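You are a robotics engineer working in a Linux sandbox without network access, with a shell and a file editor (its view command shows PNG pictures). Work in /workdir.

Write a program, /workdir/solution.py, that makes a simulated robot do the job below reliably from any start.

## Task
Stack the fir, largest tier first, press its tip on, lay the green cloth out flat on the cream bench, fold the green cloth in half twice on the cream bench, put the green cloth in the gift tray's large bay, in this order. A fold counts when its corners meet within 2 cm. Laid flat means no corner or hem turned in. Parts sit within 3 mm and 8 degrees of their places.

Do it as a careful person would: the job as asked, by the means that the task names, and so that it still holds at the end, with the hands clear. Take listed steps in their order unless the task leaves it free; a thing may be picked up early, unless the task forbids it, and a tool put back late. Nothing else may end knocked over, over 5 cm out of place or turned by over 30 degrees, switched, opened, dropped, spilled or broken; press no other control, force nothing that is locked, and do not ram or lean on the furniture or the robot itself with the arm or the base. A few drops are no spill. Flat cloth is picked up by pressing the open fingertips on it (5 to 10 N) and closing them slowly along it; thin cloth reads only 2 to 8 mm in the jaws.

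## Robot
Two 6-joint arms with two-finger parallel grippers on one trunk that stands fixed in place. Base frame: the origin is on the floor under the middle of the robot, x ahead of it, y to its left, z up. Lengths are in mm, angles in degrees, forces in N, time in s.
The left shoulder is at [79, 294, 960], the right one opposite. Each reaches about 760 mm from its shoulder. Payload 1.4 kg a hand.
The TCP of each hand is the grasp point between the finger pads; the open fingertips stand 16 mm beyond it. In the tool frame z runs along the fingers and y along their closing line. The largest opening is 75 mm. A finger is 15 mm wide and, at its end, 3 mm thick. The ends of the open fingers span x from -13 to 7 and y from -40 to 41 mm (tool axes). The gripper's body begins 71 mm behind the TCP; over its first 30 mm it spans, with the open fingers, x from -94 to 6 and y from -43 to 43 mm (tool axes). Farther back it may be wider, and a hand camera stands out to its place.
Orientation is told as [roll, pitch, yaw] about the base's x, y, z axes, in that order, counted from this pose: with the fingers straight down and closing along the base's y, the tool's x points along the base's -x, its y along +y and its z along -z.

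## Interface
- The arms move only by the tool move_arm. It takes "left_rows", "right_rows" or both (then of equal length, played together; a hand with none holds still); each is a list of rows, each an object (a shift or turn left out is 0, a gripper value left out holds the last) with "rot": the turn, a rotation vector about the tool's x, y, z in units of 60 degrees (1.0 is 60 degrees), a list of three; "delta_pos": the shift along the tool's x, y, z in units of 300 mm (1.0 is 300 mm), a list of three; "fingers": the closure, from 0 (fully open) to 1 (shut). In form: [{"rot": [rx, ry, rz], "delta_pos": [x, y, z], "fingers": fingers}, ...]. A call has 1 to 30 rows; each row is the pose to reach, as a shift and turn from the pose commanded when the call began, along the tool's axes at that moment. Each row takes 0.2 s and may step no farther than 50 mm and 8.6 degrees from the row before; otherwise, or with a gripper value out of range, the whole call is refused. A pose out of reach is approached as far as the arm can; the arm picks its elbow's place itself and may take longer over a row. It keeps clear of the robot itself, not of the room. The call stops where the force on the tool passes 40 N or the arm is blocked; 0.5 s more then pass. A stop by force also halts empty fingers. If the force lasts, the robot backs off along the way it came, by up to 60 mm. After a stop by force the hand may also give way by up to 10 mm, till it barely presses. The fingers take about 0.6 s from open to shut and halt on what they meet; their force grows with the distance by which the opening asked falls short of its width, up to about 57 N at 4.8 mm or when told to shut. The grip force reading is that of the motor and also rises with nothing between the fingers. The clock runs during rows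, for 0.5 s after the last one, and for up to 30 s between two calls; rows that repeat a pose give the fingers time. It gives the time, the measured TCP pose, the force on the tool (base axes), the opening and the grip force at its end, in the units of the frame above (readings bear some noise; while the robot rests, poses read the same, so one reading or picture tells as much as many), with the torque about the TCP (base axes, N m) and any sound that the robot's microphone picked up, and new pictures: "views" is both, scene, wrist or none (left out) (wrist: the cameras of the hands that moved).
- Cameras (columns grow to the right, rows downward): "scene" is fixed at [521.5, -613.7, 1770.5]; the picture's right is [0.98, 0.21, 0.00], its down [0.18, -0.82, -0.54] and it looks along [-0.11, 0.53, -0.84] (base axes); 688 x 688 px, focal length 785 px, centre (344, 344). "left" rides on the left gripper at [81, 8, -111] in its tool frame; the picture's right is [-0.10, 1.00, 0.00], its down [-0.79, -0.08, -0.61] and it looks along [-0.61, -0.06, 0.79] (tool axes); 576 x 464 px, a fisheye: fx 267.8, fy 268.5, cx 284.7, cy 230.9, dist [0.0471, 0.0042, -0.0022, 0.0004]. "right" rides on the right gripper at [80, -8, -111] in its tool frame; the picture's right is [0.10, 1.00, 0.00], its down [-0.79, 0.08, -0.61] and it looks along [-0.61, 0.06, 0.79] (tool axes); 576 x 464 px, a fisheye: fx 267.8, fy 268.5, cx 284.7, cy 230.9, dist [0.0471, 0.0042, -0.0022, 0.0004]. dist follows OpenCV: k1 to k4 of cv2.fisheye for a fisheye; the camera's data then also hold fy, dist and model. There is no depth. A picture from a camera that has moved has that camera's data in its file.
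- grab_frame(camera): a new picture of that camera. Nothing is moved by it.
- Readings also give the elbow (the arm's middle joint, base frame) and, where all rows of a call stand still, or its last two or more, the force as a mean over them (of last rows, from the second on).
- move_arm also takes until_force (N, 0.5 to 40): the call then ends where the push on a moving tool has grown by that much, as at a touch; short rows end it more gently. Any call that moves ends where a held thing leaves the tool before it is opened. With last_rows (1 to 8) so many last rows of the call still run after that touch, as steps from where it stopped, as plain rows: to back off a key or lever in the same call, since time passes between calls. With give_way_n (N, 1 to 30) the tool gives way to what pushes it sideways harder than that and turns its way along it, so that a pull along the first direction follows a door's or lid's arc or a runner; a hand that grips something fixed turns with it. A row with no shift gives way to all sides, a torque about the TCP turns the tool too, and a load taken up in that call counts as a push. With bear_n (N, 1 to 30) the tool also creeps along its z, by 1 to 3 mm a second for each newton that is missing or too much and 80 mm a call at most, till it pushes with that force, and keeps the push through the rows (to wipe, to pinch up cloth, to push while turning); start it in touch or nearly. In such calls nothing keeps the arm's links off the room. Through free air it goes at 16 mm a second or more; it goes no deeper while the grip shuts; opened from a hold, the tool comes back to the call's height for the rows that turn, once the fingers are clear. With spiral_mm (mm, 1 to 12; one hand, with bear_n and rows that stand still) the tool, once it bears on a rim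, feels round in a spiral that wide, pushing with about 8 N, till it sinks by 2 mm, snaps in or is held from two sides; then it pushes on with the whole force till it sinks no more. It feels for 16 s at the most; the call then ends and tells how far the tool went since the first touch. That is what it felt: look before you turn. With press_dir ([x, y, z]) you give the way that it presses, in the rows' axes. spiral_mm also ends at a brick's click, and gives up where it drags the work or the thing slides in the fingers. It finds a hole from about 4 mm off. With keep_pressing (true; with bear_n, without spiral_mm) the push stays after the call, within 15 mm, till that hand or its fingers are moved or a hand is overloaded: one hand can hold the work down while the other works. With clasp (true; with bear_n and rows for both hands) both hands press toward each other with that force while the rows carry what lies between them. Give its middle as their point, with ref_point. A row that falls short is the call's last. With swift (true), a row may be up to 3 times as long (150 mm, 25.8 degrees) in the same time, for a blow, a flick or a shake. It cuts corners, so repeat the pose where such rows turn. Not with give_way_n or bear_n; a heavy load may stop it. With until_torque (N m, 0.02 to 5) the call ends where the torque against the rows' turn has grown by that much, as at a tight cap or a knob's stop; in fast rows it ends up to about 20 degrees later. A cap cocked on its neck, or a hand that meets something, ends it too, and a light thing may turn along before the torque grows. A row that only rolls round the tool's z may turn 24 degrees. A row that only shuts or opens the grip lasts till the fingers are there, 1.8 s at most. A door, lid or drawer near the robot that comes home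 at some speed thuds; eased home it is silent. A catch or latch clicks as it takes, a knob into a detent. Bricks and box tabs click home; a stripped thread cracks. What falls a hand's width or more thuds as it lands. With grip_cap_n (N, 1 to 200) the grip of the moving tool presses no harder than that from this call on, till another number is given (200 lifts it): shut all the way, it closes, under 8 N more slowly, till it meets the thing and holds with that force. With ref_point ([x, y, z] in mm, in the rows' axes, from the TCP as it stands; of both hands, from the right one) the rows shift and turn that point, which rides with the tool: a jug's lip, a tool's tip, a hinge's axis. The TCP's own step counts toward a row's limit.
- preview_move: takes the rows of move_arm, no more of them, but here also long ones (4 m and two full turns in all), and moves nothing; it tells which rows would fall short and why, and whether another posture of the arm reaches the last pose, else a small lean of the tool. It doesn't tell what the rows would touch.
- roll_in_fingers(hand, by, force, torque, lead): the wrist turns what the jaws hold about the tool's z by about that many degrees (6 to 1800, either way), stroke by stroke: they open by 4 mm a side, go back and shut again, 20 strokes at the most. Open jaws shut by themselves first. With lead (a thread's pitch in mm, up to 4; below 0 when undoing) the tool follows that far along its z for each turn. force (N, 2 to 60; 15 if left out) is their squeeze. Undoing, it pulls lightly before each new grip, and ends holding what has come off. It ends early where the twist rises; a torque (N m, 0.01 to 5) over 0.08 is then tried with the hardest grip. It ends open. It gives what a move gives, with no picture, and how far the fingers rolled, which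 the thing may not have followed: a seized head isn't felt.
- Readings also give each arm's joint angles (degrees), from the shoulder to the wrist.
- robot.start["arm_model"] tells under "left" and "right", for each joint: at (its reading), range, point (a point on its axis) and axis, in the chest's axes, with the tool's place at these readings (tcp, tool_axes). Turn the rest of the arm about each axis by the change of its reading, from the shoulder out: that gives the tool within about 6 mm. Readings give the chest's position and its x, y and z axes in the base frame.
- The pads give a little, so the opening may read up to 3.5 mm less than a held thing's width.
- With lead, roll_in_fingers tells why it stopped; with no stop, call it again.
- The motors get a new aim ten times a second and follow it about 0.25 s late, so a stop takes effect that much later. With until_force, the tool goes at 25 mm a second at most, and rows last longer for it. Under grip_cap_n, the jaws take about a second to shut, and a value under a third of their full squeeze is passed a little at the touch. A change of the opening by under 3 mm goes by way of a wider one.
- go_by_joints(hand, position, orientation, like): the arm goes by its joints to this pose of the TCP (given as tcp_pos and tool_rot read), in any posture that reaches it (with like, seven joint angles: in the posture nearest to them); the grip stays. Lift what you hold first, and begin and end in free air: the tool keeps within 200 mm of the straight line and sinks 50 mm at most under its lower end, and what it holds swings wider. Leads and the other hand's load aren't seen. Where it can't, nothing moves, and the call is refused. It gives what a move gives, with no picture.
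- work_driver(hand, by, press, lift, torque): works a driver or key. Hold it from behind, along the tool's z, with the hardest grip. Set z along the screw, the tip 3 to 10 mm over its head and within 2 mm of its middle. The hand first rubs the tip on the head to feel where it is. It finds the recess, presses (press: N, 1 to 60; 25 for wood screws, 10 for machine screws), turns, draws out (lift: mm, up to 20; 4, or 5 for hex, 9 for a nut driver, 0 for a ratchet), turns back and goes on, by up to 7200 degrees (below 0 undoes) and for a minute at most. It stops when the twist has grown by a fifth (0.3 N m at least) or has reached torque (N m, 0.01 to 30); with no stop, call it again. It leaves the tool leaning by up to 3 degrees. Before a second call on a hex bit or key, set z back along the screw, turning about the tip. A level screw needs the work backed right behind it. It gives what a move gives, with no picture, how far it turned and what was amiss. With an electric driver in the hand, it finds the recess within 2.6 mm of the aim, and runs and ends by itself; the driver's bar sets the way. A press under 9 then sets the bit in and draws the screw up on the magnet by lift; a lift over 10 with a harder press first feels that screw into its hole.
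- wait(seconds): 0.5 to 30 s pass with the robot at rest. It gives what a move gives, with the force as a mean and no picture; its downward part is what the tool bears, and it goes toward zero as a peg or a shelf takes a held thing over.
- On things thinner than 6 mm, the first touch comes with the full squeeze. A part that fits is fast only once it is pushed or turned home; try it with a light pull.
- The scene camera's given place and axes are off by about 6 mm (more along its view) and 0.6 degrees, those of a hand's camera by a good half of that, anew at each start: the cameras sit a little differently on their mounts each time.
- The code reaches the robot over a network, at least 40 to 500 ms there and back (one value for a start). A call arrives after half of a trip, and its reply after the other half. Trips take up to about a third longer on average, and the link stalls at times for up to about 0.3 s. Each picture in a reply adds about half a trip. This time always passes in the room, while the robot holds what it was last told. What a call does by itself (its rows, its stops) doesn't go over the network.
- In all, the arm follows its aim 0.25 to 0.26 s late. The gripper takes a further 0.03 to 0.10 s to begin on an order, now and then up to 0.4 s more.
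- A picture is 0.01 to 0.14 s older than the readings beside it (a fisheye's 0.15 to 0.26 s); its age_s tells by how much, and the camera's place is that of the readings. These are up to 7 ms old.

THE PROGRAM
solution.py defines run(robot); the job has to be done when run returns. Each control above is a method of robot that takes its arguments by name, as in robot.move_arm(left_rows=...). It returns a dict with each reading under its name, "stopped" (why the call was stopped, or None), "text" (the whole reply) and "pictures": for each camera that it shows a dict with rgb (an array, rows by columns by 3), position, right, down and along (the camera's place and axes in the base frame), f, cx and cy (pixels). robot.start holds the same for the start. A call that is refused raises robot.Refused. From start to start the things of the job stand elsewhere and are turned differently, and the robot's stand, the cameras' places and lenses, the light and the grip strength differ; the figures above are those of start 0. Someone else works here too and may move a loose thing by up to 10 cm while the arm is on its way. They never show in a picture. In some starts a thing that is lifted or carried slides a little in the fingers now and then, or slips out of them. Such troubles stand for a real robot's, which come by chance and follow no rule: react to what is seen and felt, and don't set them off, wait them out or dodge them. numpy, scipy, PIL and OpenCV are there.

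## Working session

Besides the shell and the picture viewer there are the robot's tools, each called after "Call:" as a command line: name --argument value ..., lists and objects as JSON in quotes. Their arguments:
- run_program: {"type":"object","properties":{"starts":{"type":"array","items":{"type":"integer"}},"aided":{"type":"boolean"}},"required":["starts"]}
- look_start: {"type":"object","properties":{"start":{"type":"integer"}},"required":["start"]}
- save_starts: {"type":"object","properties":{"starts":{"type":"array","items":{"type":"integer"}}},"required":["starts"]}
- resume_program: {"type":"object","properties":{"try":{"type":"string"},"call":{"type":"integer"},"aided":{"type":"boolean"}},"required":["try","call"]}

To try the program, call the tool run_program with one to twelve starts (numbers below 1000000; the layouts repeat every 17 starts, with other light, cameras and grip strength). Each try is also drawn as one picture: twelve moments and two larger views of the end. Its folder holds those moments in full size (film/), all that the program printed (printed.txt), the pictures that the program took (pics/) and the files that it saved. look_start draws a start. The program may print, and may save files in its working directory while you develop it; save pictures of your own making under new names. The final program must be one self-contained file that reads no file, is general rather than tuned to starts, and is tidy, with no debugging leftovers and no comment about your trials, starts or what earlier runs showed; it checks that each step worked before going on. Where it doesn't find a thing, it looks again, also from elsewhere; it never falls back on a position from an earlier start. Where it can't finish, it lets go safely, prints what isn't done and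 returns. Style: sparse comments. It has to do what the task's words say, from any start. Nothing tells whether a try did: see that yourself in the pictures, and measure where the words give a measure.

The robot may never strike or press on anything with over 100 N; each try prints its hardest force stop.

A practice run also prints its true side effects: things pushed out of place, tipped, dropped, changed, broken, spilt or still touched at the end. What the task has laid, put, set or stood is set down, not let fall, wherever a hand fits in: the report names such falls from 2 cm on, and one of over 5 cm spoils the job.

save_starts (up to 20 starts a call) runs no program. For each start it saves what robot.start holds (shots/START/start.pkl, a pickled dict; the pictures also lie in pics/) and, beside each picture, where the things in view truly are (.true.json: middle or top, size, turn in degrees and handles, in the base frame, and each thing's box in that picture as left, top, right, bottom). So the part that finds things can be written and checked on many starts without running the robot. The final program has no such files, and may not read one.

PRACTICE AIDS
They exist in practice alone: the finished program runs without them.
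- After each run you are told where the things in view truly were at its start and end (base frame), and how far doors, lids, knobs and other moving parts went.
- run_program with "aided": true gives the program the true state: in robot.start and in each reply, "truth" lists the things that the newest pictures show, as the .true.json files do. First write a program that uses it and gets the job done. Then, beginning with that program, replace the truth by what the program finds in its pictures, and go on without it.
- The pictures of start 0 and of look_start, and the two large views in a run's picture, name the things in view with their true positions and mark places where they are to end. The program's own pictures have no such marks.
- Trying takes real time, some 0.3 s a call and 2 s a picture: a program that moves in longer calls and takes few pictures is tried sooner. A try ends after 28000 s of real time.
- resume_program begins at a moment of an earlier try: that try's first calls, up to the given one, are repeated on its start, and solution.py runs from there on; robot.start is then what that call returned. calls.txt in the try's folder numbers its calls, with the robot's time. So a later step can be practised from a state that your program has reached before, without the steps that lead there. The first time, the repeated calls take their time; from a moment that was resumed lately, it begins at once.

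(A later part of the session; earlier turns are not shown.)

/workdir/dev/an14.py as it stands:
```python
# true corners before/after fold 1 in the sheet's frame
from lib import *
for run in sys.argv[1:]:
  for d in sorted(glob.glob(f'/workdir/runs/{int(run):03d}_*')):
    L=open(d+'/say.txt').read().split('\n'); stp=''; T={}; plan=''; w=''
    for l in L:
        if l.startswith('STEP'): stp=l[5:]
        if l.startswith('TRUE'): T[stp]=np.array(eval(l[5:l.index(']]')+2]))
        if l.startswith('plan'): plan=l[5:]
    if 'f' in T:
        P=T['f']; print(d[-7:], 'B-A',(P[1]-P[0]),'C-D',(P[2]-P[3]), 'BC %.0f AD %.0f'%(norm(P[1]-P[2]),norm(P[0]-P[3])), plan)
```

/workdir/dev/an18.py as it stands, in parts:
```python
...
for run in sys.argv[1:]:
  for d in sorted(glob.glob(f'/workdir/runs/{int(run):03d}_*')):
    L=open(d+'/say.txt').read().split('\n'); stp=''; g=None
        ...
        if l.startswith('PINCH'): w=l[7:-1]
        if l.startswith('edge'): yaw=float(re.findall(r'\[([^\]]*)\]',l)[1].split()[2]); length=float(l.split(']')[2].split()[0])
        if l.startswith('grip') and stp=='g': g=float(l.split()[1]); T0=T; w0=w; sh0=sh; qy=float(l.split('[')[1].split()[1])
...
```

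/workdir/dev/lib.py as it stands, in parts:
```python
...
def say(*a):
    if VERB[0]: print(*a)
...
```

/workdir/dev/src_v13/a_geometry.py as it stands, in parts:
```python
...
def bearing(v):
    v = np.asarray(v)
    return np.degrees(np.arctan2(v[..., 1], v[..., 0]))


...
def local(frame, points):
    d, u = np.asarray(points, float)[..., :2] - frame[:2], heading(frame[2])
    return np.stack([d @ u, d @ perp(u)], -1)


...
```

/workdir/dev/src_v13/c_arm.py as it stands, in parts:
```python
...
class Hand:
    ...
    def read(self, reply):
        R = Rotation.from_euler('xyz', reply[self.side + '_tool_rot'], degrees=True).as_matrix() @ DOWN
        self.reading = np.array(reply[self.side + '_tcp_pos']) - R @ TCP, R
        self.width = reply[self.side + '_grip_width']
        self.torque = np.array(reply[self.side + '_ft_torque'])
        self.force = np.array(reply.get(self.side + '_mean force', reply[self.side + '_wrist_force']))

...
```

Call:
run_program --starts '[92,93,94,95,96,97,98,99,100,101,102,103]' --aided true

```text
start 92: the program ran to its end; ended at 594 s after 200 calls; force stops 0; side effects: none; picture: runs/053_start92/film.png
truly, at the start (base frame, mm): largest fir tier middle [641.0, -30.0, 748.0], turned -56.0 degrees; large fir tier middle [544.0, 17.0, 748.0], turned 99.0 degrees; middle fir tier middle [354.0, -75.0, 748.0], turned 154.0 degrees; small fir tier middle [446.0, 55.0, 748.0], turned 50.0 degrees; smallest fir tier middle [513.0, -57.0, 748.0], turned 66.0 degrees; fir tip middle [325.0, 54.0, 755.0], turned -18.0 degrees; green cloth middle [519.0, 316.0, 742.0], its own corners [[353.0, 448.0, 741.0], [595.0, 290.0, 742.0], [705.0, 203.0, 741.0], [567.0, 345.0, 741.0]], 65% lying open; cream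 bench top [557.0, 55.0, 740.0], turned -90.0 degrees; gift tray's large bay top [532.0, -240.0, 745.0], turned -90.0 degrees; fir tree foot middle [367.0, -190.0, 809.0], turned -90.0 degrees; gift tray middle [482.0, -240.0, 755.0], turned -90.0 degrees
truly, at the end (base frame, mm): largest fir tier middle [367.0, -189.0, 787.0], turned -132.0 degrees; large fir tier middle [367.0, -189.0, 804.0], turned 45.0 degrees; middle fir tier middle [354.0, -75.0, 748.0], turned 154.0 degrees; small fir tier middle [446.0, 55.0, 748.0], turned 50.0 degrees; smallest fir tier middle [542.0, -40.0, 748.0], turned 64.0 degrees; fir tip middle [325.0, 54.0, 755.0], turned -18.0 degrees; green cloth middle [519.0, 316.0, 742.0], its own corners [[353.0, 448.0, 741.0], [595.0, 290.0, 742.0], [705.0, 203.0, 741.0], [567.0, 345.0, 741.0]], 65% lying open; cream bench top [557.0, 55.0, 740.0], turned -90.0 degrees; gift tray's large bay top [532.0, -240.0, 745.0], turned -90.0 degrees; fir tree foot middle [367.0, -190.0, 809.0], turned -90.0 degrees; gift tray middle [482.0, -240.0, 755.0], turned -90.0 degrees
Stopped, since the middle tier is not on the fir. Not done: stack the fir and press its tip on, lay the cloth flat, fold it once, fold it again, put it in the large bay.

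start 93: the program ran to its end; ended at 671 s after 256 calls; force stops 0; side effects: none; picture: runs/053_start93/film.png
truly, at the start (base frame, mm): largest fir tier middle [301.0, -116.0, 748.0], turned -109.0 degrees; large fir tier middle [508.0, -49.0, 748.0], turned 95.0 degrees; middle fir tier middle [414.0, -72.0, 748.0], turned 128.0 degrees; small fir tier middle [339.0, 7.0, 748.0], turned 163.0 degrees; smallest fir tier middle [234.0, -13.0, 748.0], turned -100.0 degrees; fir tip middle [421.0, -3.0, 755.0], turned -134.0 degrees; green cloth middle [438.0, 216.0, 742.0], its own corners [[271.0, 347.0, 741.0], [514.0, 191.0, 742.0], [626.0, 105.0, 741.0], [486.0, 245.0, 741.0]], 65% lying open; cream bench top [457.0, 5.0, 740.0], turned -90.0 degrees; gift tray's large bay top [432.0, -290.0, 745.0], turned -90.0 degrees; fir tree foot middle [267.0, -240.0, 809.0], turned -90.0 degrees; gift tray middle [382.0, -290.0, 755.0], turned -90.0 degrees
truly, at the end (base frame, mm): largest fir tier middle [267.0, -240.0, 787.0], turned -120.0 degrees; large fir tier middle [267.0, -240.0, 804.0], turned 20.0 degrees; middle fir tier middle [267.0, -240.0, 821.0], turned 110.0 degrees; small fir tier middle [267.0, -240.0, 838.0], turned 110.0 degrees; smallest fir tier middle [267.0, -240.0, 855.0], turned -53.0 degrees; fir tip middle [267.0, -240.0, 880.0], turned 161.0 degrees; green cloth middle [443.0, -290.0, 749.0], its own corners [[366.0, -198.0, 746.0], [363.0, -199.0, 746.0], [372.0, -198.0, 748.0], [388.0, -208.0, 749.0]], 26% lying open; cream bench top [457.0, 5.0, 740.0], turned -90.0 degrees; gift tray's large bay top [432.0, -290.0, 745.0], turned -90.0 degrees; fir tree foot middle [267.0, -240.0, 809.0], turned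 -90.0 degrees; gift tray middle [382.0, -290.0, 755.0], turned -90.0 degrees

start 94: the program ran to its end; ended at 599 s after 285 calls; force stops 0; side effects: none; picture: runs/053_start94/film.png
truly, at the start (base frame, mm): largest fir tier middle [274.0, -114.0, 748.0], turned -19.0 degrees; large fir tier middle [567.0, -85.0, 748.0], turned 95.0 degrees; middle fir tier middle [229.0, 69.0, 748.0], turned -93.0 degrees; small fir tier middle [452.0, -54.0, 748.0], turned 97.0 degrees; smallest fir tier middle [372.0, -100.0, 748.0], turned 77.0 degrees; fir tip middle [452.0, 3.0, 755.0], turned 105.0 degrees; green cloth middle [462.0, 218.0, 742.0], its own corners [[297.0, 351.0, 741.0], [538.0, 192.0, 742.0], [648.0, 104.0, 741.0], [511.0, 246.0, 741.0]], 65% lying open; cream bench top [507.0, 5.0, 740.0], turned -90.0 degrees; gift tray's large bay top [482.0, -290.0, 745.0], turned -90.0 degrees; fir tree foot middle [317.0, -240.0, 809.0], turned -90.0 degrees; gift tray middle [432.0, -290.0, 755.0], turned -90.0 degrees
truly, at the end (base frame, mm): largest fir tier middle [318.0, -241.0, 787.0], turned -40.0 degrees; large fir tier middle [317.0, -242.0, 804.0], turned 49.0 degrees; middle fir tier middle [317.0, -242.0, 821.0], turned -12.0 degrees; small fir tier middle [317.0, -242.0, 838.0], turned -142.0 degrees; smallest fir tier middle [317.0, -242.0, 855.0], turned 60.0 degrees; fir tip middle [317.0, -241.0, 880.0], turned 54.0 degrees; green cloth middle [491.0, -292.0, 748.0], its own corners [[427.0, -193.0, 746.0], [424.0, -197.0, 746.0], [424.0, -203.0, 748.0], [423.0, -208.0, 750.0]], 27% lying open; cream bench top [507.0, 5.0, 740.0], turned -90.0 degrees; gift tray's large bay top [482.0, -290.0, 745.0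], turned -90.0 degrees; fir tree foot middle [317.0, -241.0, 809.0], turned -90.0 degrees; gift tray middle [432.0, -290.0, 755.0], turned -90.0 degrees

start 95: the program ran to its end; ended at 587 s after 280 calls; force stops 0; side effects: none; picture: runs/053_start95/film.png
truly, at the start (base frame, mm): largest fir tier middle [305.0, -36.0, 748.0], turned -11.0 degrees; large fir tier middle [604.0, 63.0, 748.0], turned 107.0 degrees; middle fir tier middle [206.0, 28.0, 748.0], turned -92.0 degrees; small fir tier middle [394.0, 55.0, 748.0], turned -117.0 degrees; smallest fir tier middle [381.0, -61.0, 748.0], turned 118.0 degrees; fir tip middle [279.0, 42.0, 755.0], turned 130.0 degrees; green cloth middle [427.0, 270.0, 742.0], its own corners [[229.0, 348.0, 741.0], [507.0, 268.0, 742.0], [638.0, 217.0, 741.0], [465.0, 310.0, 741.0]], 65% lying open; cream bench top [457.0, 55.0, 740.0], turned -90.0 degrees; gift tray's large bay top [432.0, -240.0, 745.0], turned -90.0 degrees; fir tree foot middle [267.0, -190.0, 809.0], turned -90.0 degrees; gift tray middle [382.0, -240.0, 755.0], turned -90.0 degrees
truly, at the end (base frame, mm): largest fir tier middle [267.0, -192.0, 787.0], turned -41.0 degrees; large fir tier middle [267.0, -192.0, 804.0], turned 32.0 degrees; middle fir tier middle [267.0, -192.0, 821.0], turned -22.0 degrees; small fir tier middle [267.0, -192.0, 838.0], turned 173.0 degrees; smallest fir tier middle [267.0, -192.0, 855.0], turned 90.0 degrees; fir tip middle [267.0, -191.0, 880.0], turned 98.0 degrees; green cloth middle [442.0, -238.0, 748.0], its own corners [[374.0, -143.0, 746.0], [371.0, -145.0, 746.0], [377.0, -145.0, 747.0], [376.0, -152.0, 749.0]], 27% lying open; cream bench top [457.0, 55.0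, 740.0], turned -90.0 degrees; gift tray's large bay top [432.0, -240.0, 745.0], turned -90.0 degrees; fir tree foot middle [267.0, -191.0, 809.0], turned -90.0 degrees; gift tray middle [382.0, -240.0, 755.0], turned -90.0 degrees

start 96: the program ran to its end; ended at 682 s after 301 calls; force stops 0; side effects: none; picture: runs/053_start96/film.png
truly, at the start (base frame, mm): largest fir tier middle [266.0, -36.0, 748.0], turned 132.0 degrees; large fir tier middle [360.0, -103.0, 748.0], turned -87.0 degrees; middle fir tier middle [615.0, -72.0, 748.0], turned 130.0 degrees; small fir tier middle [507.0, -109.0, 748.0], turned -55.0 degrees; smallest fir tier middle [513.0, -31.0, 748.0], turned 56.0 degrees; fir tip middle [370.0, -17.0, 755.0], turned 168.0 degrees; green cloth middle [514.0, 241.0, 742.0], its own corners [[328.0, 344.0, 741.0], [593.0, 229.0, 742.0], [717.0, 161.0, 741.0], [556.0, 278.0, 741.0]], 65% lying open; cream bench top [507.0, 5.0, 740.0], turned -90.0 degrees; gift tray's large bay top [482.0, -290.0, 745.0], turned -90.0 degrees; fir tree foot middle [317.0, -240.0, 809.0], turned -90.0 degrees; gift tray middle [432.0, -290.0, 755.0], turned -90.0 degrees
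truly, at the end (base frame, mm): largest fir tier middle [317.0, -242.0, 787.0], turned 80.0 degrees; large fir tier middle [317.0, -242.0, 804.0], turned -107.0 degrees; middle fir tier middle [317.0, -242.0, 821.0], turned 20.0 degrees; small fir tier middle [317.0, -242.0, 838.0], turned -105.0 degrees; smallest fir tier middle [318.0, -242.0, 855.0], turned -22.0 degrees; fir tip middle [317.0, -241.0, 879.0], turned 119.0 degrees; green cloth middle [488.0, -279.0, 750.0], its own corners [[431.0, -179.0, 772.0], [430.0, -180.0, 771.0], [451.0, -182.0, 767.0], [459.0, -204.0, 750.0]], 27% lying open; cream bench top [507.0, 5.0, 740.0], turned -90.0 degrees; gift tray's large bay top [482.0, -290.0, 745.0], turned -90.0 degrees; fir tree foot middle [317.0, -241.0, 809.0], turned -90.0 degrees; gift tray middle [432.0, -290.0, 755.0], turned -90.0 degrees

start 97: the program ran to its end; ended at 633 s after 282 calls; force stops 0; side effects: none; picture: runs/053_start97/film.png
truly, at the start (base frame, mm): largest fir tier middle [412.0, -43.0, 748.0], turned 80.0 degrees; large fir tier middle [508.0, -81.0, 748.0], turned 107.0 degrees; middle fir tier middle [310.0, -87.0, 748.0], turned -36.0 degrees; small fir tier middle [646.0, -115.0, 748.0], turned -69.0 degrees; smallest fir tier middle [495.0, 1.0, 748.0], turned 158.0 degrees; fir tip middle [341.0, -5.0, 755.0], turned 101.0 degrees; green cloth middle [459.0, 219.0, 742.0], its own corners [[281.0, 335.0, 741.0], [537.0, 201.0, 742.0], [656.0, 125.0, 741.0], [504.0, 253.0, 741.0]], 65% lying open; cream bench top [507.0, 5.0, 740.0], turned -90.0 degrees; gift tray's large bay top [482.0, -290.0, 745.0], turned -90.0 degrees; fir tree foot middle [317.0, -240.0, 809.0], turned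 -90.0 degrees; gift tray middle [432.0, -290.0, 755.0], turned -90.0 degrees
truly, at the end (base frame, mm): largest fir tier middle [317.0, -243.0, 787.0], turned -10.0 degrees; large fir tier middle [317.0, -243.0, 804.0], turned 47.0 degrees; middle fir tier middle [317.0, -243.0, 821.0], turned -43.0 degrees; small fir tier middle [316.0, -243.0, 838.0], turned 178.0 degrees; smallest fir tier middle [317.0, -243.0, 855.0], turned 78.0 degrees; fir tip middle [317.0, -243.0, 880.0], turned 40.0 degrees; green cloth middle [491.0, -298.0, 748.0], its own corners [[427.0, -200.0, 746.0], [424.0, -203.0, 746.0], [423.0, -207.0, 747.0], [421.0, -216.0, 748.0]], 27% lying open; cream bench top [507.0, 5.0, 740.0], turned -90.0 degrees; gift tray's large bay top [482.0, -290.0, 745.0], turned -90.0 degrees; fir tree foot middle [317.0, -243.0, 809.0], turned -90.0 degrees; gift tray middle [432.0, -290.0, 755.0], turned -90.0 degrees

start 98: the program ran to its end; ended at 552 s after 252 calls; force stops 0; side effects: none; picture: runs/053_start98/film.png
truly, at the start (base frame, mm): largest fir tier middle [333.0, -121.0, 748.0], turned -88.0 degrees; large fir tier middle [541.0, -78.0, 748.0], turned 85.0 degrees; middle fir tier middle [263.0, -8.0, 748.0], turned -1.0 degrees; small fir tier middle [352.0, -41.0, 748.0], turned 48.0 degrees; smallest fir tier middle [480.0, 8.0, 748.0], turned 116.0 degrees; fir tip middle [393.0, -120.0, 755.0], turned 9.0 degrees; green cloth middle [378.0, 235.0, 742.0], its own corners [[210.0, 365.0, 741.0], [454.0, 210.0, 742.0], [566.0, 125.0, 741.0], [426.0, 264.0, 741.0]], 65% lying open; cream bench top [457.0, 5.0, 740.0], turned -90.0 degrees; gift tray's large bay top [432.0, -290.0, 745.0],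 turned -90.0 degrees; fir tree foot middle [267.0, -240.0, 809.0], turned -90.0 degrees; gift tray middle [382.0, -290.0, 755.0], turned -90.0 degrees
truly, at the end (base frame, mm): largest fir tier middle [268.0, -242.0, 787.0], turned -162.0 degrees; large fir tier middle [268.0, -242.0, 804.0], turned 16.0 degrees; middle fir tier middle [268.0, -242.0, 821.0], turned -40.0 degrees; small fir tier middle [268.0, -242.0, 838.0], turned 2.0 degrees; smallest fir tier middle [268.0, -242.0, 855.0], turned 35.0 degrees; fir tip middle [268.0, -241.0, 879.0], turned -12.0 degrees; green cloth middle [445.0, -291.0, 748.0], its own corners [[378.0, -194.0, 746.0], [377.0, -197.0, 746.0], [379.0, -201.0, 748.0], [376.0, -208.0, 749.0]], 27% lying open; cream bench top [457.0, 5.0, 740.0], turned -90.0 degrees; gift tray's large bay top [432.0, -290.0, 745.0], turned -90.0 degrees; fir tree foot middle [268.0, -241.0, 809.0], turned -90.0 degrees; gift tray middle [382.0, -290.0, 755.0], turned -90.0 degrees

start 99: the program ran to its end; ended at 695 s after 313 calls; force stops 0; side effects: none; picture: runs/053_start99/film.png
truly, at the start (base frame, mm): largest fir tier middle [437.0, -62.0, 748.0], turned 166.0 degrees; large fir tier middle [665.0, -67.0, 748.0], turned 126.0 degrees; middle fir tier middle [244.0, -120.0, 748.0], turned 87.0 degrees; small fir tier middle [312.0, -40.0, 748.0], turned 161.0 degrees; smallest fir tier middle [513.0, -63.0, 748.0], turned 153.0 degrees; fir tip middle [573.0, -62.0, 755.0], turned -71.0 degrees; green cloth middle [457.0, 208.0, 742.0], its own corners [[320.0, 371.0, 741.0], [526.0, 168.0, 742.0], [617.0, 61.0, 741.0], [509.0, 228.0, 741.0]], 64% lying open; cream bench top [507.0, 5.0,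 740.0], turned -90.0 degrees; gift tray's large bay top [482.0, -290.0, 745.0], turned -90.0 degrees; fir tree foot middle [317.0, -240.0, 809.0], turned -90.0 degrees; gift tray middle [432.0, -290.0, 755.0], turned -90.0 degrees
truly, at the end (base frame, mm): largest fir tier middle [317.0, -243.0, 787.0], turned 108.0 degrees; large fir tier middle [317.0, -243.0, 804.0], turned 79.0 degrees; middle fir tier middle [317.0, -243.0, 821.0], turned 79.0 degrees; small fir tier middle [317.0, -243.0, 838.0], turned 128.0 degrees; smallest fir tier middle [317.0, -242.0, 855.0], turned 78.0 degrees; fir tip middle [317.0, -242.0, 879.0], turned -165.0 degrees; green cloth middle [494.0, -294.0, 748.0], its own corners [[432.0, -192.0, 746.0], [430.0, -198.0, 746.0], [433.0, -200.0, 747.0], [432.0, -208.0, 754.0]], 27% lying open; cream bench top [507.0, 5.0, 740.0], turned -90.0 degrees; gift tray's large bay top [482.0, -290.0, 745.0], turned -90.0 degrees; fir tree foot middle [317.0, -242.0, 809.0], turned -90.0 degrees; gift tray middle [432.0, -290.0, 755.0], turned -90.0 degrees

start 100: the program ran to its end; ended at 190 s after 78 calls; force stops 0; side effects: none; picture: runs/053_start100/film.png
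truly, at the start (base frame, mm): largest fir tier middle [401.0, -59.0, 748.0], turned -110.0 degrees; large fir tier middle [649.0, 43.0, 748.0], turned -144.0 degrees; middle fir tier middle [311.0, -34.0, 748.0], turned 90.0 degrees; small fir tier middle [550.0, 18.0, 748.0], turned -8.0 degrees; smallest fir tier middle [448.0, 33.0, 748.0], turned 122.0 degrees; fir tip middle [616.0, -72.0, 755.0], turned -136.0 degrees; green cloth middle [543.0, 252.0, 742.0], its own corners [[352.0, 344.0, 741.0], [623.0, 245.0, 742.0], [750.0, 185.0, 741.0], [583.0, 292.0, 741.0]], 65% lying open; cream bench top [557.0, 55.0, 740.0], turned -90.0 degrees; gift tray's large bay top [532.0, -240.0, 745.0], turned -90.0 degrees; fir tree foot middle [367.0, -190.0, 809.0], turned -90.0 degrees; gift tray middle [482.0, -240.0, 755.0], turned -90.0 degrees
truly, at the end (base frame, mm): largest fir tier middle [367.0, -189.0, 787.0], turned -106.0 degrees; large fir tier middle [712.0, -27.0, 748.0], turned -150.0 degrees; middle fir tier middle [311.0, -34.0, 748.0], turned 90.0 degrees; small fir tier middle [550.0, 18.0, 748.0], turned -8.0 degrees; smallest fir tier middle [448.0, 33.0, 748.0], turned 122.0 degrees; fir tip middle [616.0, -72.0, 755.0], turned -136.0 degrees; green cloth middle [543.0, 252.0, 742.0], its own corners [[352.0, 344.0, 741.0], [623.0, 245.0, 742.0], [750.0, 185.0, 741.0], [583.0, 292.0, 741.0]], 65% lying open; cream bench top [557.0, 55.0, 740.0], turned -90.0 degrees; gift tray's large bay top [532.0, -240.0, 745.0], turned -90.0 degrees; fir tree foot middle [367.0, -190.0, 809.0], turned -90.0 degrees; gift tray middle [482.0, -240.0, 755.0], turned -90.0 degrees
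Stopped, since the large tier is not on the fir. Not done: stack the fir and press its tip on, lay the cloth flat, fold it once, fold it again, put it in the large bay.

start 101: the program ran to its end; ended at 582 s after 271 calls; force stops 0; side effects: none; picture: runs/053_start101/film.png
truly, at the start (base frame, mm): largest fir tier middle [330.0, -145.0, 748.0], turned 59.0 degrees; large fir tier middle [505.0, -100.0, 748.0], turned -123.0 degrees; middle fir tier middle [244.0, -79.0, 748.0], turned -62.0 degrees; small fir tier middle [335.0, -59.0, 748.0], turned 7.0 degrees; smallest fir tier middle [427.0, -69.0, 748.0], turned -146.0 degrees; fir tip middle [202.0, -183.0, 755.0], turned -64.0 degrees; green cloth middle [446.0, 168.0, 742.0], its own corners [[269.0, 287.0, 741.0], [523.0, 149.0, 742.0], [640.0, 70.0, 741.0], [491.0, 201.0, 741.0]], 64% lying open; cream bench top [457.0, -45.0, 740.0], turned -90.0 degrees; gift tray's large bay top [432.0, -340.0, 745.0], turned -90.0 degrees; fir tree foot middle [267.0, -290.0, 809.0], turned -90.0 degrees; gift tray middle [382.0, -340.0, 755.0], turned -90.0 degrees
truly, at the end (base frame, mm): largest fir tier middle [267.0, -291.0, 787.0], turned 34.0 degrees; large fir tier middle [267.0, -291.0, 804.0], turned 174.0 degrees; middle fir tier middle [267.0, -291.0, 821.0], turned -83.0 degrees; small fir tier middle [267.0, -291.0, 838.0], turned -33.0 degrees; smallest fir tier middle [267.0, -291.0, 855.0], turned 154.0 degrees; fir tip middle [267.0, -291.0, 879.0], turned -32.0 degrees; green cloth middle [442.0, -338.0, 748.0], its own corners [[377.0, -240.0, 746.0], [375.0, -245.0, 746.0], [375.0, -248.0, 747.0], [372.0, -256.0, 752.0]], 27% lying open; cream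 bench top [457.0, -45.0, 740.0], turned -90.0 degrees; gift tray's large bay top [432.0, -340.0, 745.0], turned -90.0 degrees; fir tree foot middle [267.0, -291.0, 809.0], turned -90.0 degrees; gift tray middle [382.0, -340.0, 755.0], turned -90.0 degrees

start 102: the program ran to its end; ended at 781 s after 329 calls; force stops 0; side effects: none; picture: runs/053_start102/film.png
truly, at the start (base frame, mm): largest fir tier middle [271.0, 13.0, 748.0], turned 148.0 degrees; large fir tier middle [526.0, -23.0, 748.0], turned -95.0 degrees; middle fir tier middle [359.0, 57.0, 748.0], turned -61.0 degrees; small fir tier middle [607.0, -57.0, 748.0], turned -74.0 degrees; smallest fir tier middle [395.0, -84.0, 748.0], turned -167.0 degrees; fir tip middle [454.0, -74.0, 755.0], turned 111.0 degrees; green cloth middle [484.0, 314.0, 742.0], its own corners [[339.0, 469.0, 741.0], [555.0, 278.0, 742.0], [652.0, 175.0, 741.0], [537.0, 334.0, 741.0]], 65% lying open; cream bench top [507.0, 55.0, 740.0], turned -90.0 degrees; gift tray's large bay top [482.0, -240.0, 745.0], turned -90.0 degrees; fir tree foot middle [317.0, -190.0, 809.0], turned -90.0 degrees; gift tray middle [432.0, -240.0, 755.0], turned -90.0 degrees
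truly, at the end (base frame, mm): largest fir tier middle [319.0, -192.0, 787.0], turned 117.0 degrees; large fir tier middle [319.0, -192.0, 804.0], turned -163.0 degrees; middle fir tier middle [319.0, -192.0, 821.0], turned -127.0 degrees; small fir tier middle [318.0, -193.0, 838.0], turned 95.0 degrees; smallest fir tier middle [318.0, -192.0, 855.0], turned 161.0 degrees; fir tip middle [318.0, -192.0, 880.0], turned 60.0 degrees; green cloth middle [493.0, -237.0, 748.0], its own corners [[428.0, -140.0, 746.0], [425.0, -144.0, 746.0], [429.0, -144.0, 747.0], [424.0, -155.0, 753.0]], 27% lying open; cream bench top [507.0, 55.0, 740.0], turned -90.0 degrees; gift tray's large bay top [482.0, -240.0, 745.0], turned -90.0 degrees; fir tree foot middle [318.0, -192.0, 809.0], turned -90.0 degrees; gift tray middle [432.0, -240.0, 755.0], turned -90.0 degrees

start 103: the program ran to its end; ended at 578 s after 256 calls; force stops 0; side effects: none; picture: runs/053_start103/film.png
truly, at the start (base frame, mm): largest fir tier middle [375.0, -70.0, 748.0], turned -91.0 degrees; large fir tier middle [572.0, -104.0, 748.0], turned 12.0 degrees; middle fir tier middle [238.0, -157.0, 748.0], turned -81.0 degrees; small fir tier middle [218.0, -70.0, 748.0], turned -119.0 degrees; smallest fir tier middle [432.0, -144.0, 748.0], turned -145.0 degrees; fir tip middle [357.0, -156.0, 755.0], turned 7.0 degrees; green cloth middle [472.0, 143.0, 742.0], its own corners [[288.0, 251.0, 741.0], [550.0, 129.0, 742.0], [672.0, 55.0, 741.0], [516.0, 178.0, 741.0]], 65% lying open; cream bench top [457.0, -45.0, 740.0], turned -90.0 degrees; gift tray's large bay top [432.0, -340.0, 745.0], turned -90.0 degrees; fir tree foot middle [267.0, -290.0, 809.0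], turned -90.0 degrees; gift tray middle [382.0, -340.0, 755.0], turned -90.0 degrees
truly, at the end (base frame, mm): largest fir tier middle [268.0, -290.0, 787.0], turned -137.0 degrees; large fir tier middle [268.0, -290.0, 804.0], turned -68.0 degrees; middle fir tier middle [268.0, -290.0, 821.0], turned -115.0 degrees; small fir tier middle [267.0, -291.0, 838.0], turned -95.0 degrees; smallest fir tier middle [267.0, -291.0, 855.0], turned 173.0 degrees; fir tip middle [268.0, -290.0, 879.0], turned -19.0 degrees; green cloth middle [440.0, -345.0, 748.0], its own corners [[375.0, -247.0, 746.0], [373.0, -250.0, 746.0], [374.0, -253.0, 748.0], [371.0, -261.0, 749.0]], 27% lying open; cream bench top [457.0, -45.0, 740.0], turned -90.0 degrees; gift tray's large bay top [432.0, -340.0, 745.0], turned -90.0 degrees; fir tree foot middle [268.0, -290.0, 809.0], turned -90.0 degrees; gift tray middle [382.0, -340.0, 755.0], turned -90.0 degrees
```

```bash
cd /workdir/dev; python3 rep.py 53 170; python3 an16.py 53
```

```text
92 |b RESCUE RESCUE RESCUE RESCUE RESCUE RESCUE RESCUE RESCUE
93 |b [0.65] |d S [0.65] [0.95] |d S [0.87] [1.0 z3] |f w2.0/2.0 [4,16] chk-5+4,5 |g [4,15] [4,14] w2.2 <15> chk-2+5,5 |p <13> w2.4 <27> chk+3+1,9
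94 |b SLIP [0.65] |d S [0.65] [0.93] |d S [0.92] [1.0 z6] |f w2.0/2.0 [4,10] chk-1+3,4 |g [6,9] [6,8] w2.0 <15> chk+0+0,5 |p <16> <18> w3.4 <16> chk+0+0,6
95 |b [0.65] |d S [0.65] [0.94] |d S [0.88] [1.0 z4] |f w1.9/1.9 [3,14] chk-2+2,3 |g [3,13] [4,13] w2.3 <15> chk+0+2,5 |p <12> <11> w3.0 <9> chk+0+0,9
96 |b [0.65] |d S [0.68] [0.96 z19] |d S [0.9] [1.0 z10] |f w1.8/1.9 [7,16] chk-2+1,8 |g [8,16] [8,14] w2.2 <18> chk+0+0,4 |p <19> w0.0 <19> w0.0 <19> w1.7 <38> chk+8-2,15
97 |b SLIP [0.65] |d S [0.65] [0.95] |d S [0.88] [1.0 z3] |f w1.8/1.8 [2,7] chk-4+3,3 |g [4,7] [5,7] w2.1 <14> chk+1+3,8 |p <15> <17> w3.4 <17> chk+2+0,3
98 |b [0.65] |d S [0.64] [0.93] |d S [0.87] [0.99 z15] |f w2.0/1.7 [2,6] chk-3+1,4 |g [3,7] [4,6] w2.0 <9> chk+0+2,5 |p <10> <11> w3.4 <14> chk+1+0,6
99 |b SLIP [0.65] |d S [0.66] [0.95] |d S [0.94] [1.0 z6] |f w2.0/1.7 [6,7] chk-2+4,6 |g [7,8] [6,7] w2.0 <18> chk+0+0,6 |p <19> w2.6 <16> chk-1+0,5
100 |b RAKE RAKE RAKE RESCUE RESCUE RESCUE RESCUE RESCUE
101 |b [0.64] |d S [0.65] [0.95] |d S [0.92] [1.0 z3] |f w1.8/1.8 [5,5] chk-5+5,4 |g [5,5] [5,6] w2.2 <12> chk-4+4,30 |p <14> <17> w3.2 <16> chk+8+0,5
102 |b RESCUE miss [0.65] |d S [0.66] [0.94] |d S [0.93] [0.99 z4] |f w1.9/1.9 [4,6] chk+0+5,4 |g [8,6] [7,5] w2.3 <9> chk-1+0,5 |p <12> <16> w3.0 <16> chk+5-1,7
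103 |b [0.65] |d S [0.65] [0.95] |d S [0.87] [1.0 z4] |f w1.7/1.7 [4,6] chk-3+2,5 |g [4,6] w2.1 <14> chk+0+3,25 |p <14> <17> w3.2 <15> chk+2+0,5
53 101  -5,  3  -2, -1   6, -2 <12> | -6,  3  -1, -3   8, -6 <17> | dz 1.1 F 1 w3.2 |  -5,  2   3,  0  11, -2 <16>
53 102  -5,  4  -6,  2   3, -1 < 9> | -5,  5  -5,  1   7, -4 <16> | dz 2.2 F 2 w3.0 |  -4,  3  -0,  4  11, -0 <16>
53 103  -3,  3  -1,  1  10, -1 <14> | -4,  4   0,  0  12, -2 <17> | dz 1.3 F-0 w3.2 |  -3,  2   3,  1  11, -1 <15>
53 93  -2,  4   1,  2   6, 14 <15> | -2,  4   1,  0   7, 11 <13> | dz 2.2 F 1 w2.4 |  -1,  3  -1,  9   9, 25 <27>
53 94  -4,  4   4,  1  11,  1 <15> | -4,  4   5, -1  13,  0 <18> | dz 2.6 F 1 w3.4 |  -4,  3   6,  0  11, -0 <16>
53 95  -1,  3  -3,  6   6, 13 <15> | -2,  3  -3,  4   7,  9 <11> | dz 2.2 F 1 w3.0 |  -2,  3  -0,  6   7,  5 < 9>
53 96  -6,  3   2,  6   6, 17 <18> | -7,  3   1,  6   7, 16 <19> | dz 1.8 F 1 w0.0 dz 3.1 F 0 w0.0 dz 1.9 F 1 w1.7 |  -1,  1  -2, 21  19, 33 <38>
53 97  -3,  3   2,  0  10, -1 <14> | -4,  4   2, -1  12, -2 <17> | dz 1.9 F 1 w3.4 |  -3,  3   4, -1  13, -2 <17>
53 98  -3,  3  -2,  7   5,  6 < 9> | -3,  2  -0,  4   8,  2 <11> | dz 1.4 F 0 w3.4 |  -3,  1   4,  2  11, -0 <14>
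53 99  -6,  4   2,  4  12,  6 <18> | -6,  4   3,  4  13,  6 <19> | dz 0.8 F 1 w2.6 |  -6,  1   2,  3  10,  3 <16>
```

```bash
cd /workdir/dev; python3 an14.py 53 | cut -c1-80; for s in 93 95 96 97 98; do echo $s; awk '/STEP f/,/PINCH/' ../runs/053_start$s/say.txt | grep -A30 torques | cut -c1-120 | tail -8; done; python3 film.py 300 6 53:93 53:96 -t look >/dev/null; python3 stage.py 53 300 6 f
```

```text
tart101 B-A [3 4 0] C-D [2 5 1] BC 379 AD 378 [399.4 120.8 1.2] [360. 120.8 0. ]
tart102 B-A [3 3 0] C-D [2 6 1] BC 379 AD 376 [402.3 143.8 0.2] [360. 143.8 0. ]
tart103 B-A [2 3 0] C-D [4 5 1] BC 379 AD 377 [398.8 123.4 -0.3] [360. 123.4 0. 
start93 B-A [4 2 0] C-D [16  2  0] BC 380 AD 381 [387.5 132.2 -5.9] [360. 132.5 
start94 B-A [3 3 0] C-D [6 8 1] BC 380 AD 375 [400.2 113.3 0.6] [360. 113.3 0. ]
start95 B-A [3 1 0] C-D [14  2  0] BC 379 AD 378 [397.2 114.4 1.4] [360. 114.4 0
start96 B-A [3 6 0] C-D [16  3  0] BC 378 AD 382 [394.2 122. -3. ] [360. 122.1 0
start97 B-A [2 1 0] C-D [4 6 1] BC 380 AD 375 [394.7 122.2 2.3] [360. 122.1 0. ]
start98 B-A [2 1 0] C-D [6 2 0] BC 379 AD 378 [406.4 125.5 -1. ] [360. 125.6 0. 
start99 B-A [4 5 0] C-D [3 6 1] BC 377 AD 376 [401.5 121.1 0.7] [360. 121.1 0. ]
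93
  . 187 r t 457.3 n 3 [368.8 -32.2 740.8] e [0.4 -0.4 4.7] F [1.4 2.1 8.2] w 49.5 
   torques [11.7 -19.9]
  . 188 l t 458.9 n 3 [401.4 299.8 740.2] e [2.2 -1.9 3.4] F [1.4 0.6 8.6] w 49.5 
  . 188 r t 458.9 n 3 [369.1 -32.2 740.7] e [0.5 -0.4 4.6] F [-1.8 -1.3 6. ] w 49.5 
   torques [-6.4 -0.9]
  . 189 l t 463.3 n 9 [400.4 299.3 740.1] e [1.2 -2.4 3.3] F [-0. 0.3 7.7] w 2.0 
  . 189 r t 463.3 n 9 [370.2 -32.9 740.8] e [1.5 -1.2 4.7] F [0.3 0.7 6.6] w 2.0 
PINCH [2.0, 2.0]
95
  . 212 l t 414.4 n 3 [391.9 279.2 740.4] e [0.3 -2.8 2.9] F [-2.4 1. 9.9] w 49.8 
  . 212 r t 414.4 n 3 [399.9 -48.3 740.2] e [0.1 -0.7 4.5] F [-1.6 -0. 7.3] w 49.8 
   torques [22.2 3.9]
  . 213 l t 415.6 n 3 [391.9 279.2 740.6] e [0.6 -2.8 3.2] F [0.7 1.1 8.8] w 50.2 
  . 213 r t 415.6 n 3 [399.9 -48.3 740.3] e [0.1 -0.7 4.6] F [1.1 2.1 9.2] w 49.8 
  . 214 l t 419.8 n 9 [392.1 278.9 740.7] e [0.9 -3.1 3.1] F [-0.2 0.6 8.6] w 1.9 
  . 214 r t 419.8 n 9 [399.3 -48.9 740.3] e [-0.6 -1.3 4.6] F [-0.7 -0.1 8.2] w 1.9 
PINCH [1.9, 1.9]
96
  . 211 l t 430.5 n 3 [398.7 289.1 739.5] e [2.1 -2.1 3.1] F [-1.1 0.6 9.1] w 50.3 
  . 211 r t 430.5 n 3 [383.8 -42.5 740.6] e [1.5 -0.5 4.7] F [0.6 2.1 7.4] w 50.4 
   torques [-15.1 4.3]
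  . 212 l t 431.8 n 3 [398.6 289.2 739.9] e [1.8 -2. 3.4] F [-1.9 0.1 7. ] w 50.3 
  . 212 r t 431.8 n 3 [383.8 -42.5 740.6] e [1.5 -0.5 4.7] F [0.1 1.6 7.4] w 50.4 
  . 213 l t 445.6 n 9 [400.1 289.1 739.9] e [3.3 -2.1 3.5] F [-0.6 0.2 7.5] w 1.8 
  . 213 r t 445.6 n 9 [383.3 -43.5 740.4] e [0.9 -1.5 4.5] F [-0.7 -0.3 7. ] w 1.9 
PINCH [1.8, 1.9]
97
  . 215 l t 460.1 n 3 [386.8 289.4 740.6] e [2.7 -1.5 3.1] F [2.4 1. 7.4] w 49.9 
  . 215 r t 460.1 n 3 [399.2 -41.9 739.4] e [0.7 -1.1 5.5] F [0.3 1.7 10.6] w 50.0 
   torques [-20.1 -4. ]
  . 216 l t 461.4 n 3 [386.8 290. 740.7] e [2.4 -0.9 3.2] F [1.7 0.6 8.4] w 49.9 
  . 216 r t 461.4 n 3 [399.2 -41.9 739.4] e [0.6 -1.1 5.5] F [1.1 2.1 10.2] w 50.0 
  . 217 l t 464.4 n 9 [386.1 289.3 740.2] e [1.7 -1.7 2.7] F [-0.3 0.1 6.7] w 1.8 
  . 217 r t 464.4 n 9 [398.7 -43.2 739.2] e [0.1 -2.4 5.2] F [-1.2 -0.2 9.2] w 1.8 
PINCH [1.8, 1.8]
98
   torques [-2.1 -25. ]
  . 181 l t 373.0 n 3 [408.8 291.5 740.4] e [1.1 -1.9 4.1] F [-0.1 0.5 9.1] w 50.0 
  . 181 r t 373.0 n 3 [401.9 -36.2 740.3] e [0.4 -1.9 4.9] F [-1.9 -1.2 7.2] w 49.6 
   torques [-1.1 -6. ]
  . 182 l t 376.7 n 9 [409.1 290.7 740.5] e [1.5 -2.7 4.2] F [-0.8 0.3 8.4] w 2.0 
  . 182 r t 376.7 n 9 [402.4 -36.3 740.4] e [1. -2. 4.9] F [-0.7 -0.1 7.5] w 1.7 
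PINCH [2.0, 1.7]
```

View /workdir/dev/a.jpg

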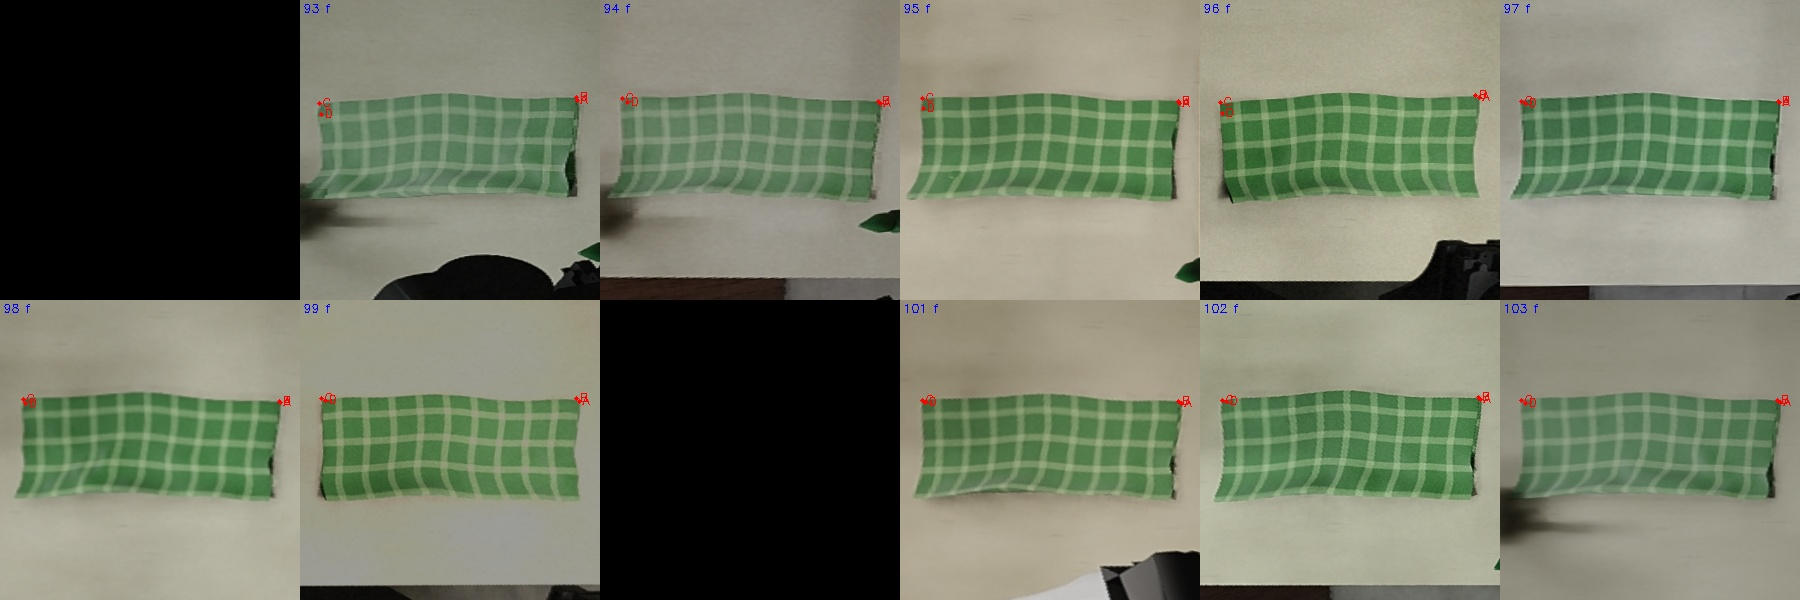

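```bash
cd /workdir/dev; cat > an19.py <<'E'
from lib import *
import re
R=[]
for run in sys.argv[1:]:
  for d in sorted(glob.glob(f'/workdir/runs/{int(run):03d}_*')):
    L=open(d+'/say.txt').read().split('\n'); stp=''; T=None; row=None
    for i,l in enumerate(L):
        if l.startswith('STEP'): stp=l[5:]
        if 'torques' in l: tq=np.array(l.split('[')[1][:-1].split(),float)
        if l.startswith('TRUE'):
            T=np.array(eval(l[5:l.index(']]')+2]))[:,:2]
            if row and stp=='f': R.append((d[-11:].replace('_start',':'),*row,*(T[2]-T[3]),*(T[1]-T[0]))); row=None
        if l.startswith('PINCH') and stp=='f' and T[2,1]>T[1,1] and T[2,0]>T[3,0]:
            P=[np.array(re.findall(r'\[([^\]]*)\]',x)[0].split(),float) for x in L[i-2:i]]; F=[float(re.findall(r'\[([^\]]*)\]',x)[2].split()[2]) for x in L[i-2:i]]
            a=local([*(T[2]+T[3])/2,bearing(T[2]-T[3])],P[0]); b=local([*(T[0]+T[1])/2,bearing(T[1]-T[0])],P[1])
            row=[*a,tq[0],F[0],eval(l[6:])[0],*b]
R.sort(key=lambda r:r[8])
for r in R[:6]+R[-12:]: print(r[0],np.array(r[1:]))
X=np.array([r[1:] for r in R]); print('lead inset tq F w | rlead rinset | CDx CDy BAx BAy'); print(X.mean(0),X.std(0)); print((np.corrcoef(X.T)[7:]*10))
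E
python3 an19.py 35 37 41 46 53
```

```text
037:61 [  1.3 -21.   -1.    7.3   1.8  -0.   22.5  -1.    6.    2.    5. ]
046:88 [  0.6 -23.1   1.    9.5   1.8  -0.5  22.8  -1.    7.    1.    3. ]
041:71 [  0.2 -22.4 -20.4   9.9   1.9  -2.8  20.8   0.    8.    0.    5. ]
041:72 [  0.6 -20.4   6.1   8.9   1.9  -1.4  23.6   0.    4.    4.    2. ]
046:80 [  0.8 -20.3  -3.    8.2   1.9  -1.9  22.9   1.    7.    3.    4. ]
035:51 [  3.3 -19.8 -24.   10.    1.8   2.3  24.8   2.    6.   -3.    6. ]
037:55 [  0.9 -18.7  19.1   9.    2.    1.1  24.8   7.    6.    3.    3. ]
037:59 [ -0.3 -20.  -15.    6.5   1.8  -2.7  22.8   7.    5.    4.    1. ]
041:74 [ -5.5 -20.1   9.    9.    1.9  -3.5  25.    7.   -1.    4.    2. ]
046:81 [  3.2 -18.5  -3.    9.7   2.   -0.8  24.    7.    7.    5.    1. ]
037:65 [  0.2 -20.5   9.    8.    1.9  -2.3  23.5   8.    7.    3.    3. ]
037:60 [  0.7 -21.4  18.   10.3   1.9   1.1  17.7   9.    8.    3.    5. ]
046:82 [ -0.2 -22.9  -2.    9.    1.9  -1.2  21.8   9.    3.    2.    2. ]
041:77 [  0.5 -21.2  -5.    9.3   2.   -0.7  24.4  11.    9.    4.    4. ]
046:79 [  0.4 -20.7 -15.    8.7   1.8  -2.4  23.4  11.    3.    3.    1. ]
053:95 [  1.8 -20.6  22.2   8.6   1.9   0.2  24.6  14.    2.    3.    1. ]
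053:93 [ -0.6 -19.9  -6.4   7.7   2.    1.9  22.3  16.    2.    4.    2. ]
053:96 [ -0.  -21.9 -15.1   7.5   1.8  -1.3  21.5  16.    3.    3.    6. ]
lead inset tq F w | rlead rinset | CDx CDy BAx BAy
[  0.6 -20.7  -1.3   8.5   1.9  -0.9  22.5   5.2   5.4   2.7   2.7] [ 1.7  1.6 14.6  1.4  0.1  1.4  2.1  3.8  2.3  1.6  1.6]
[[-1.9  0.4  0.8 -0.6  2.   0.8  0.1 10.  -2.9  2.2 -1.6]
 [ 3.3 -2.7  0.4  2.2 -0.8 -0.9 -2.9 -2.9 10.   0.9  5.2]
 [-2.1  0.7  2.1 -1.5  2.  -1.4 -0.5  2.2  0.9 10.  -0.9]
 [ 1.7 -4.9  0.1  3.1 -1.1  0.5 -2.4 -1.6  5.2 -0.9 10. ]]
```

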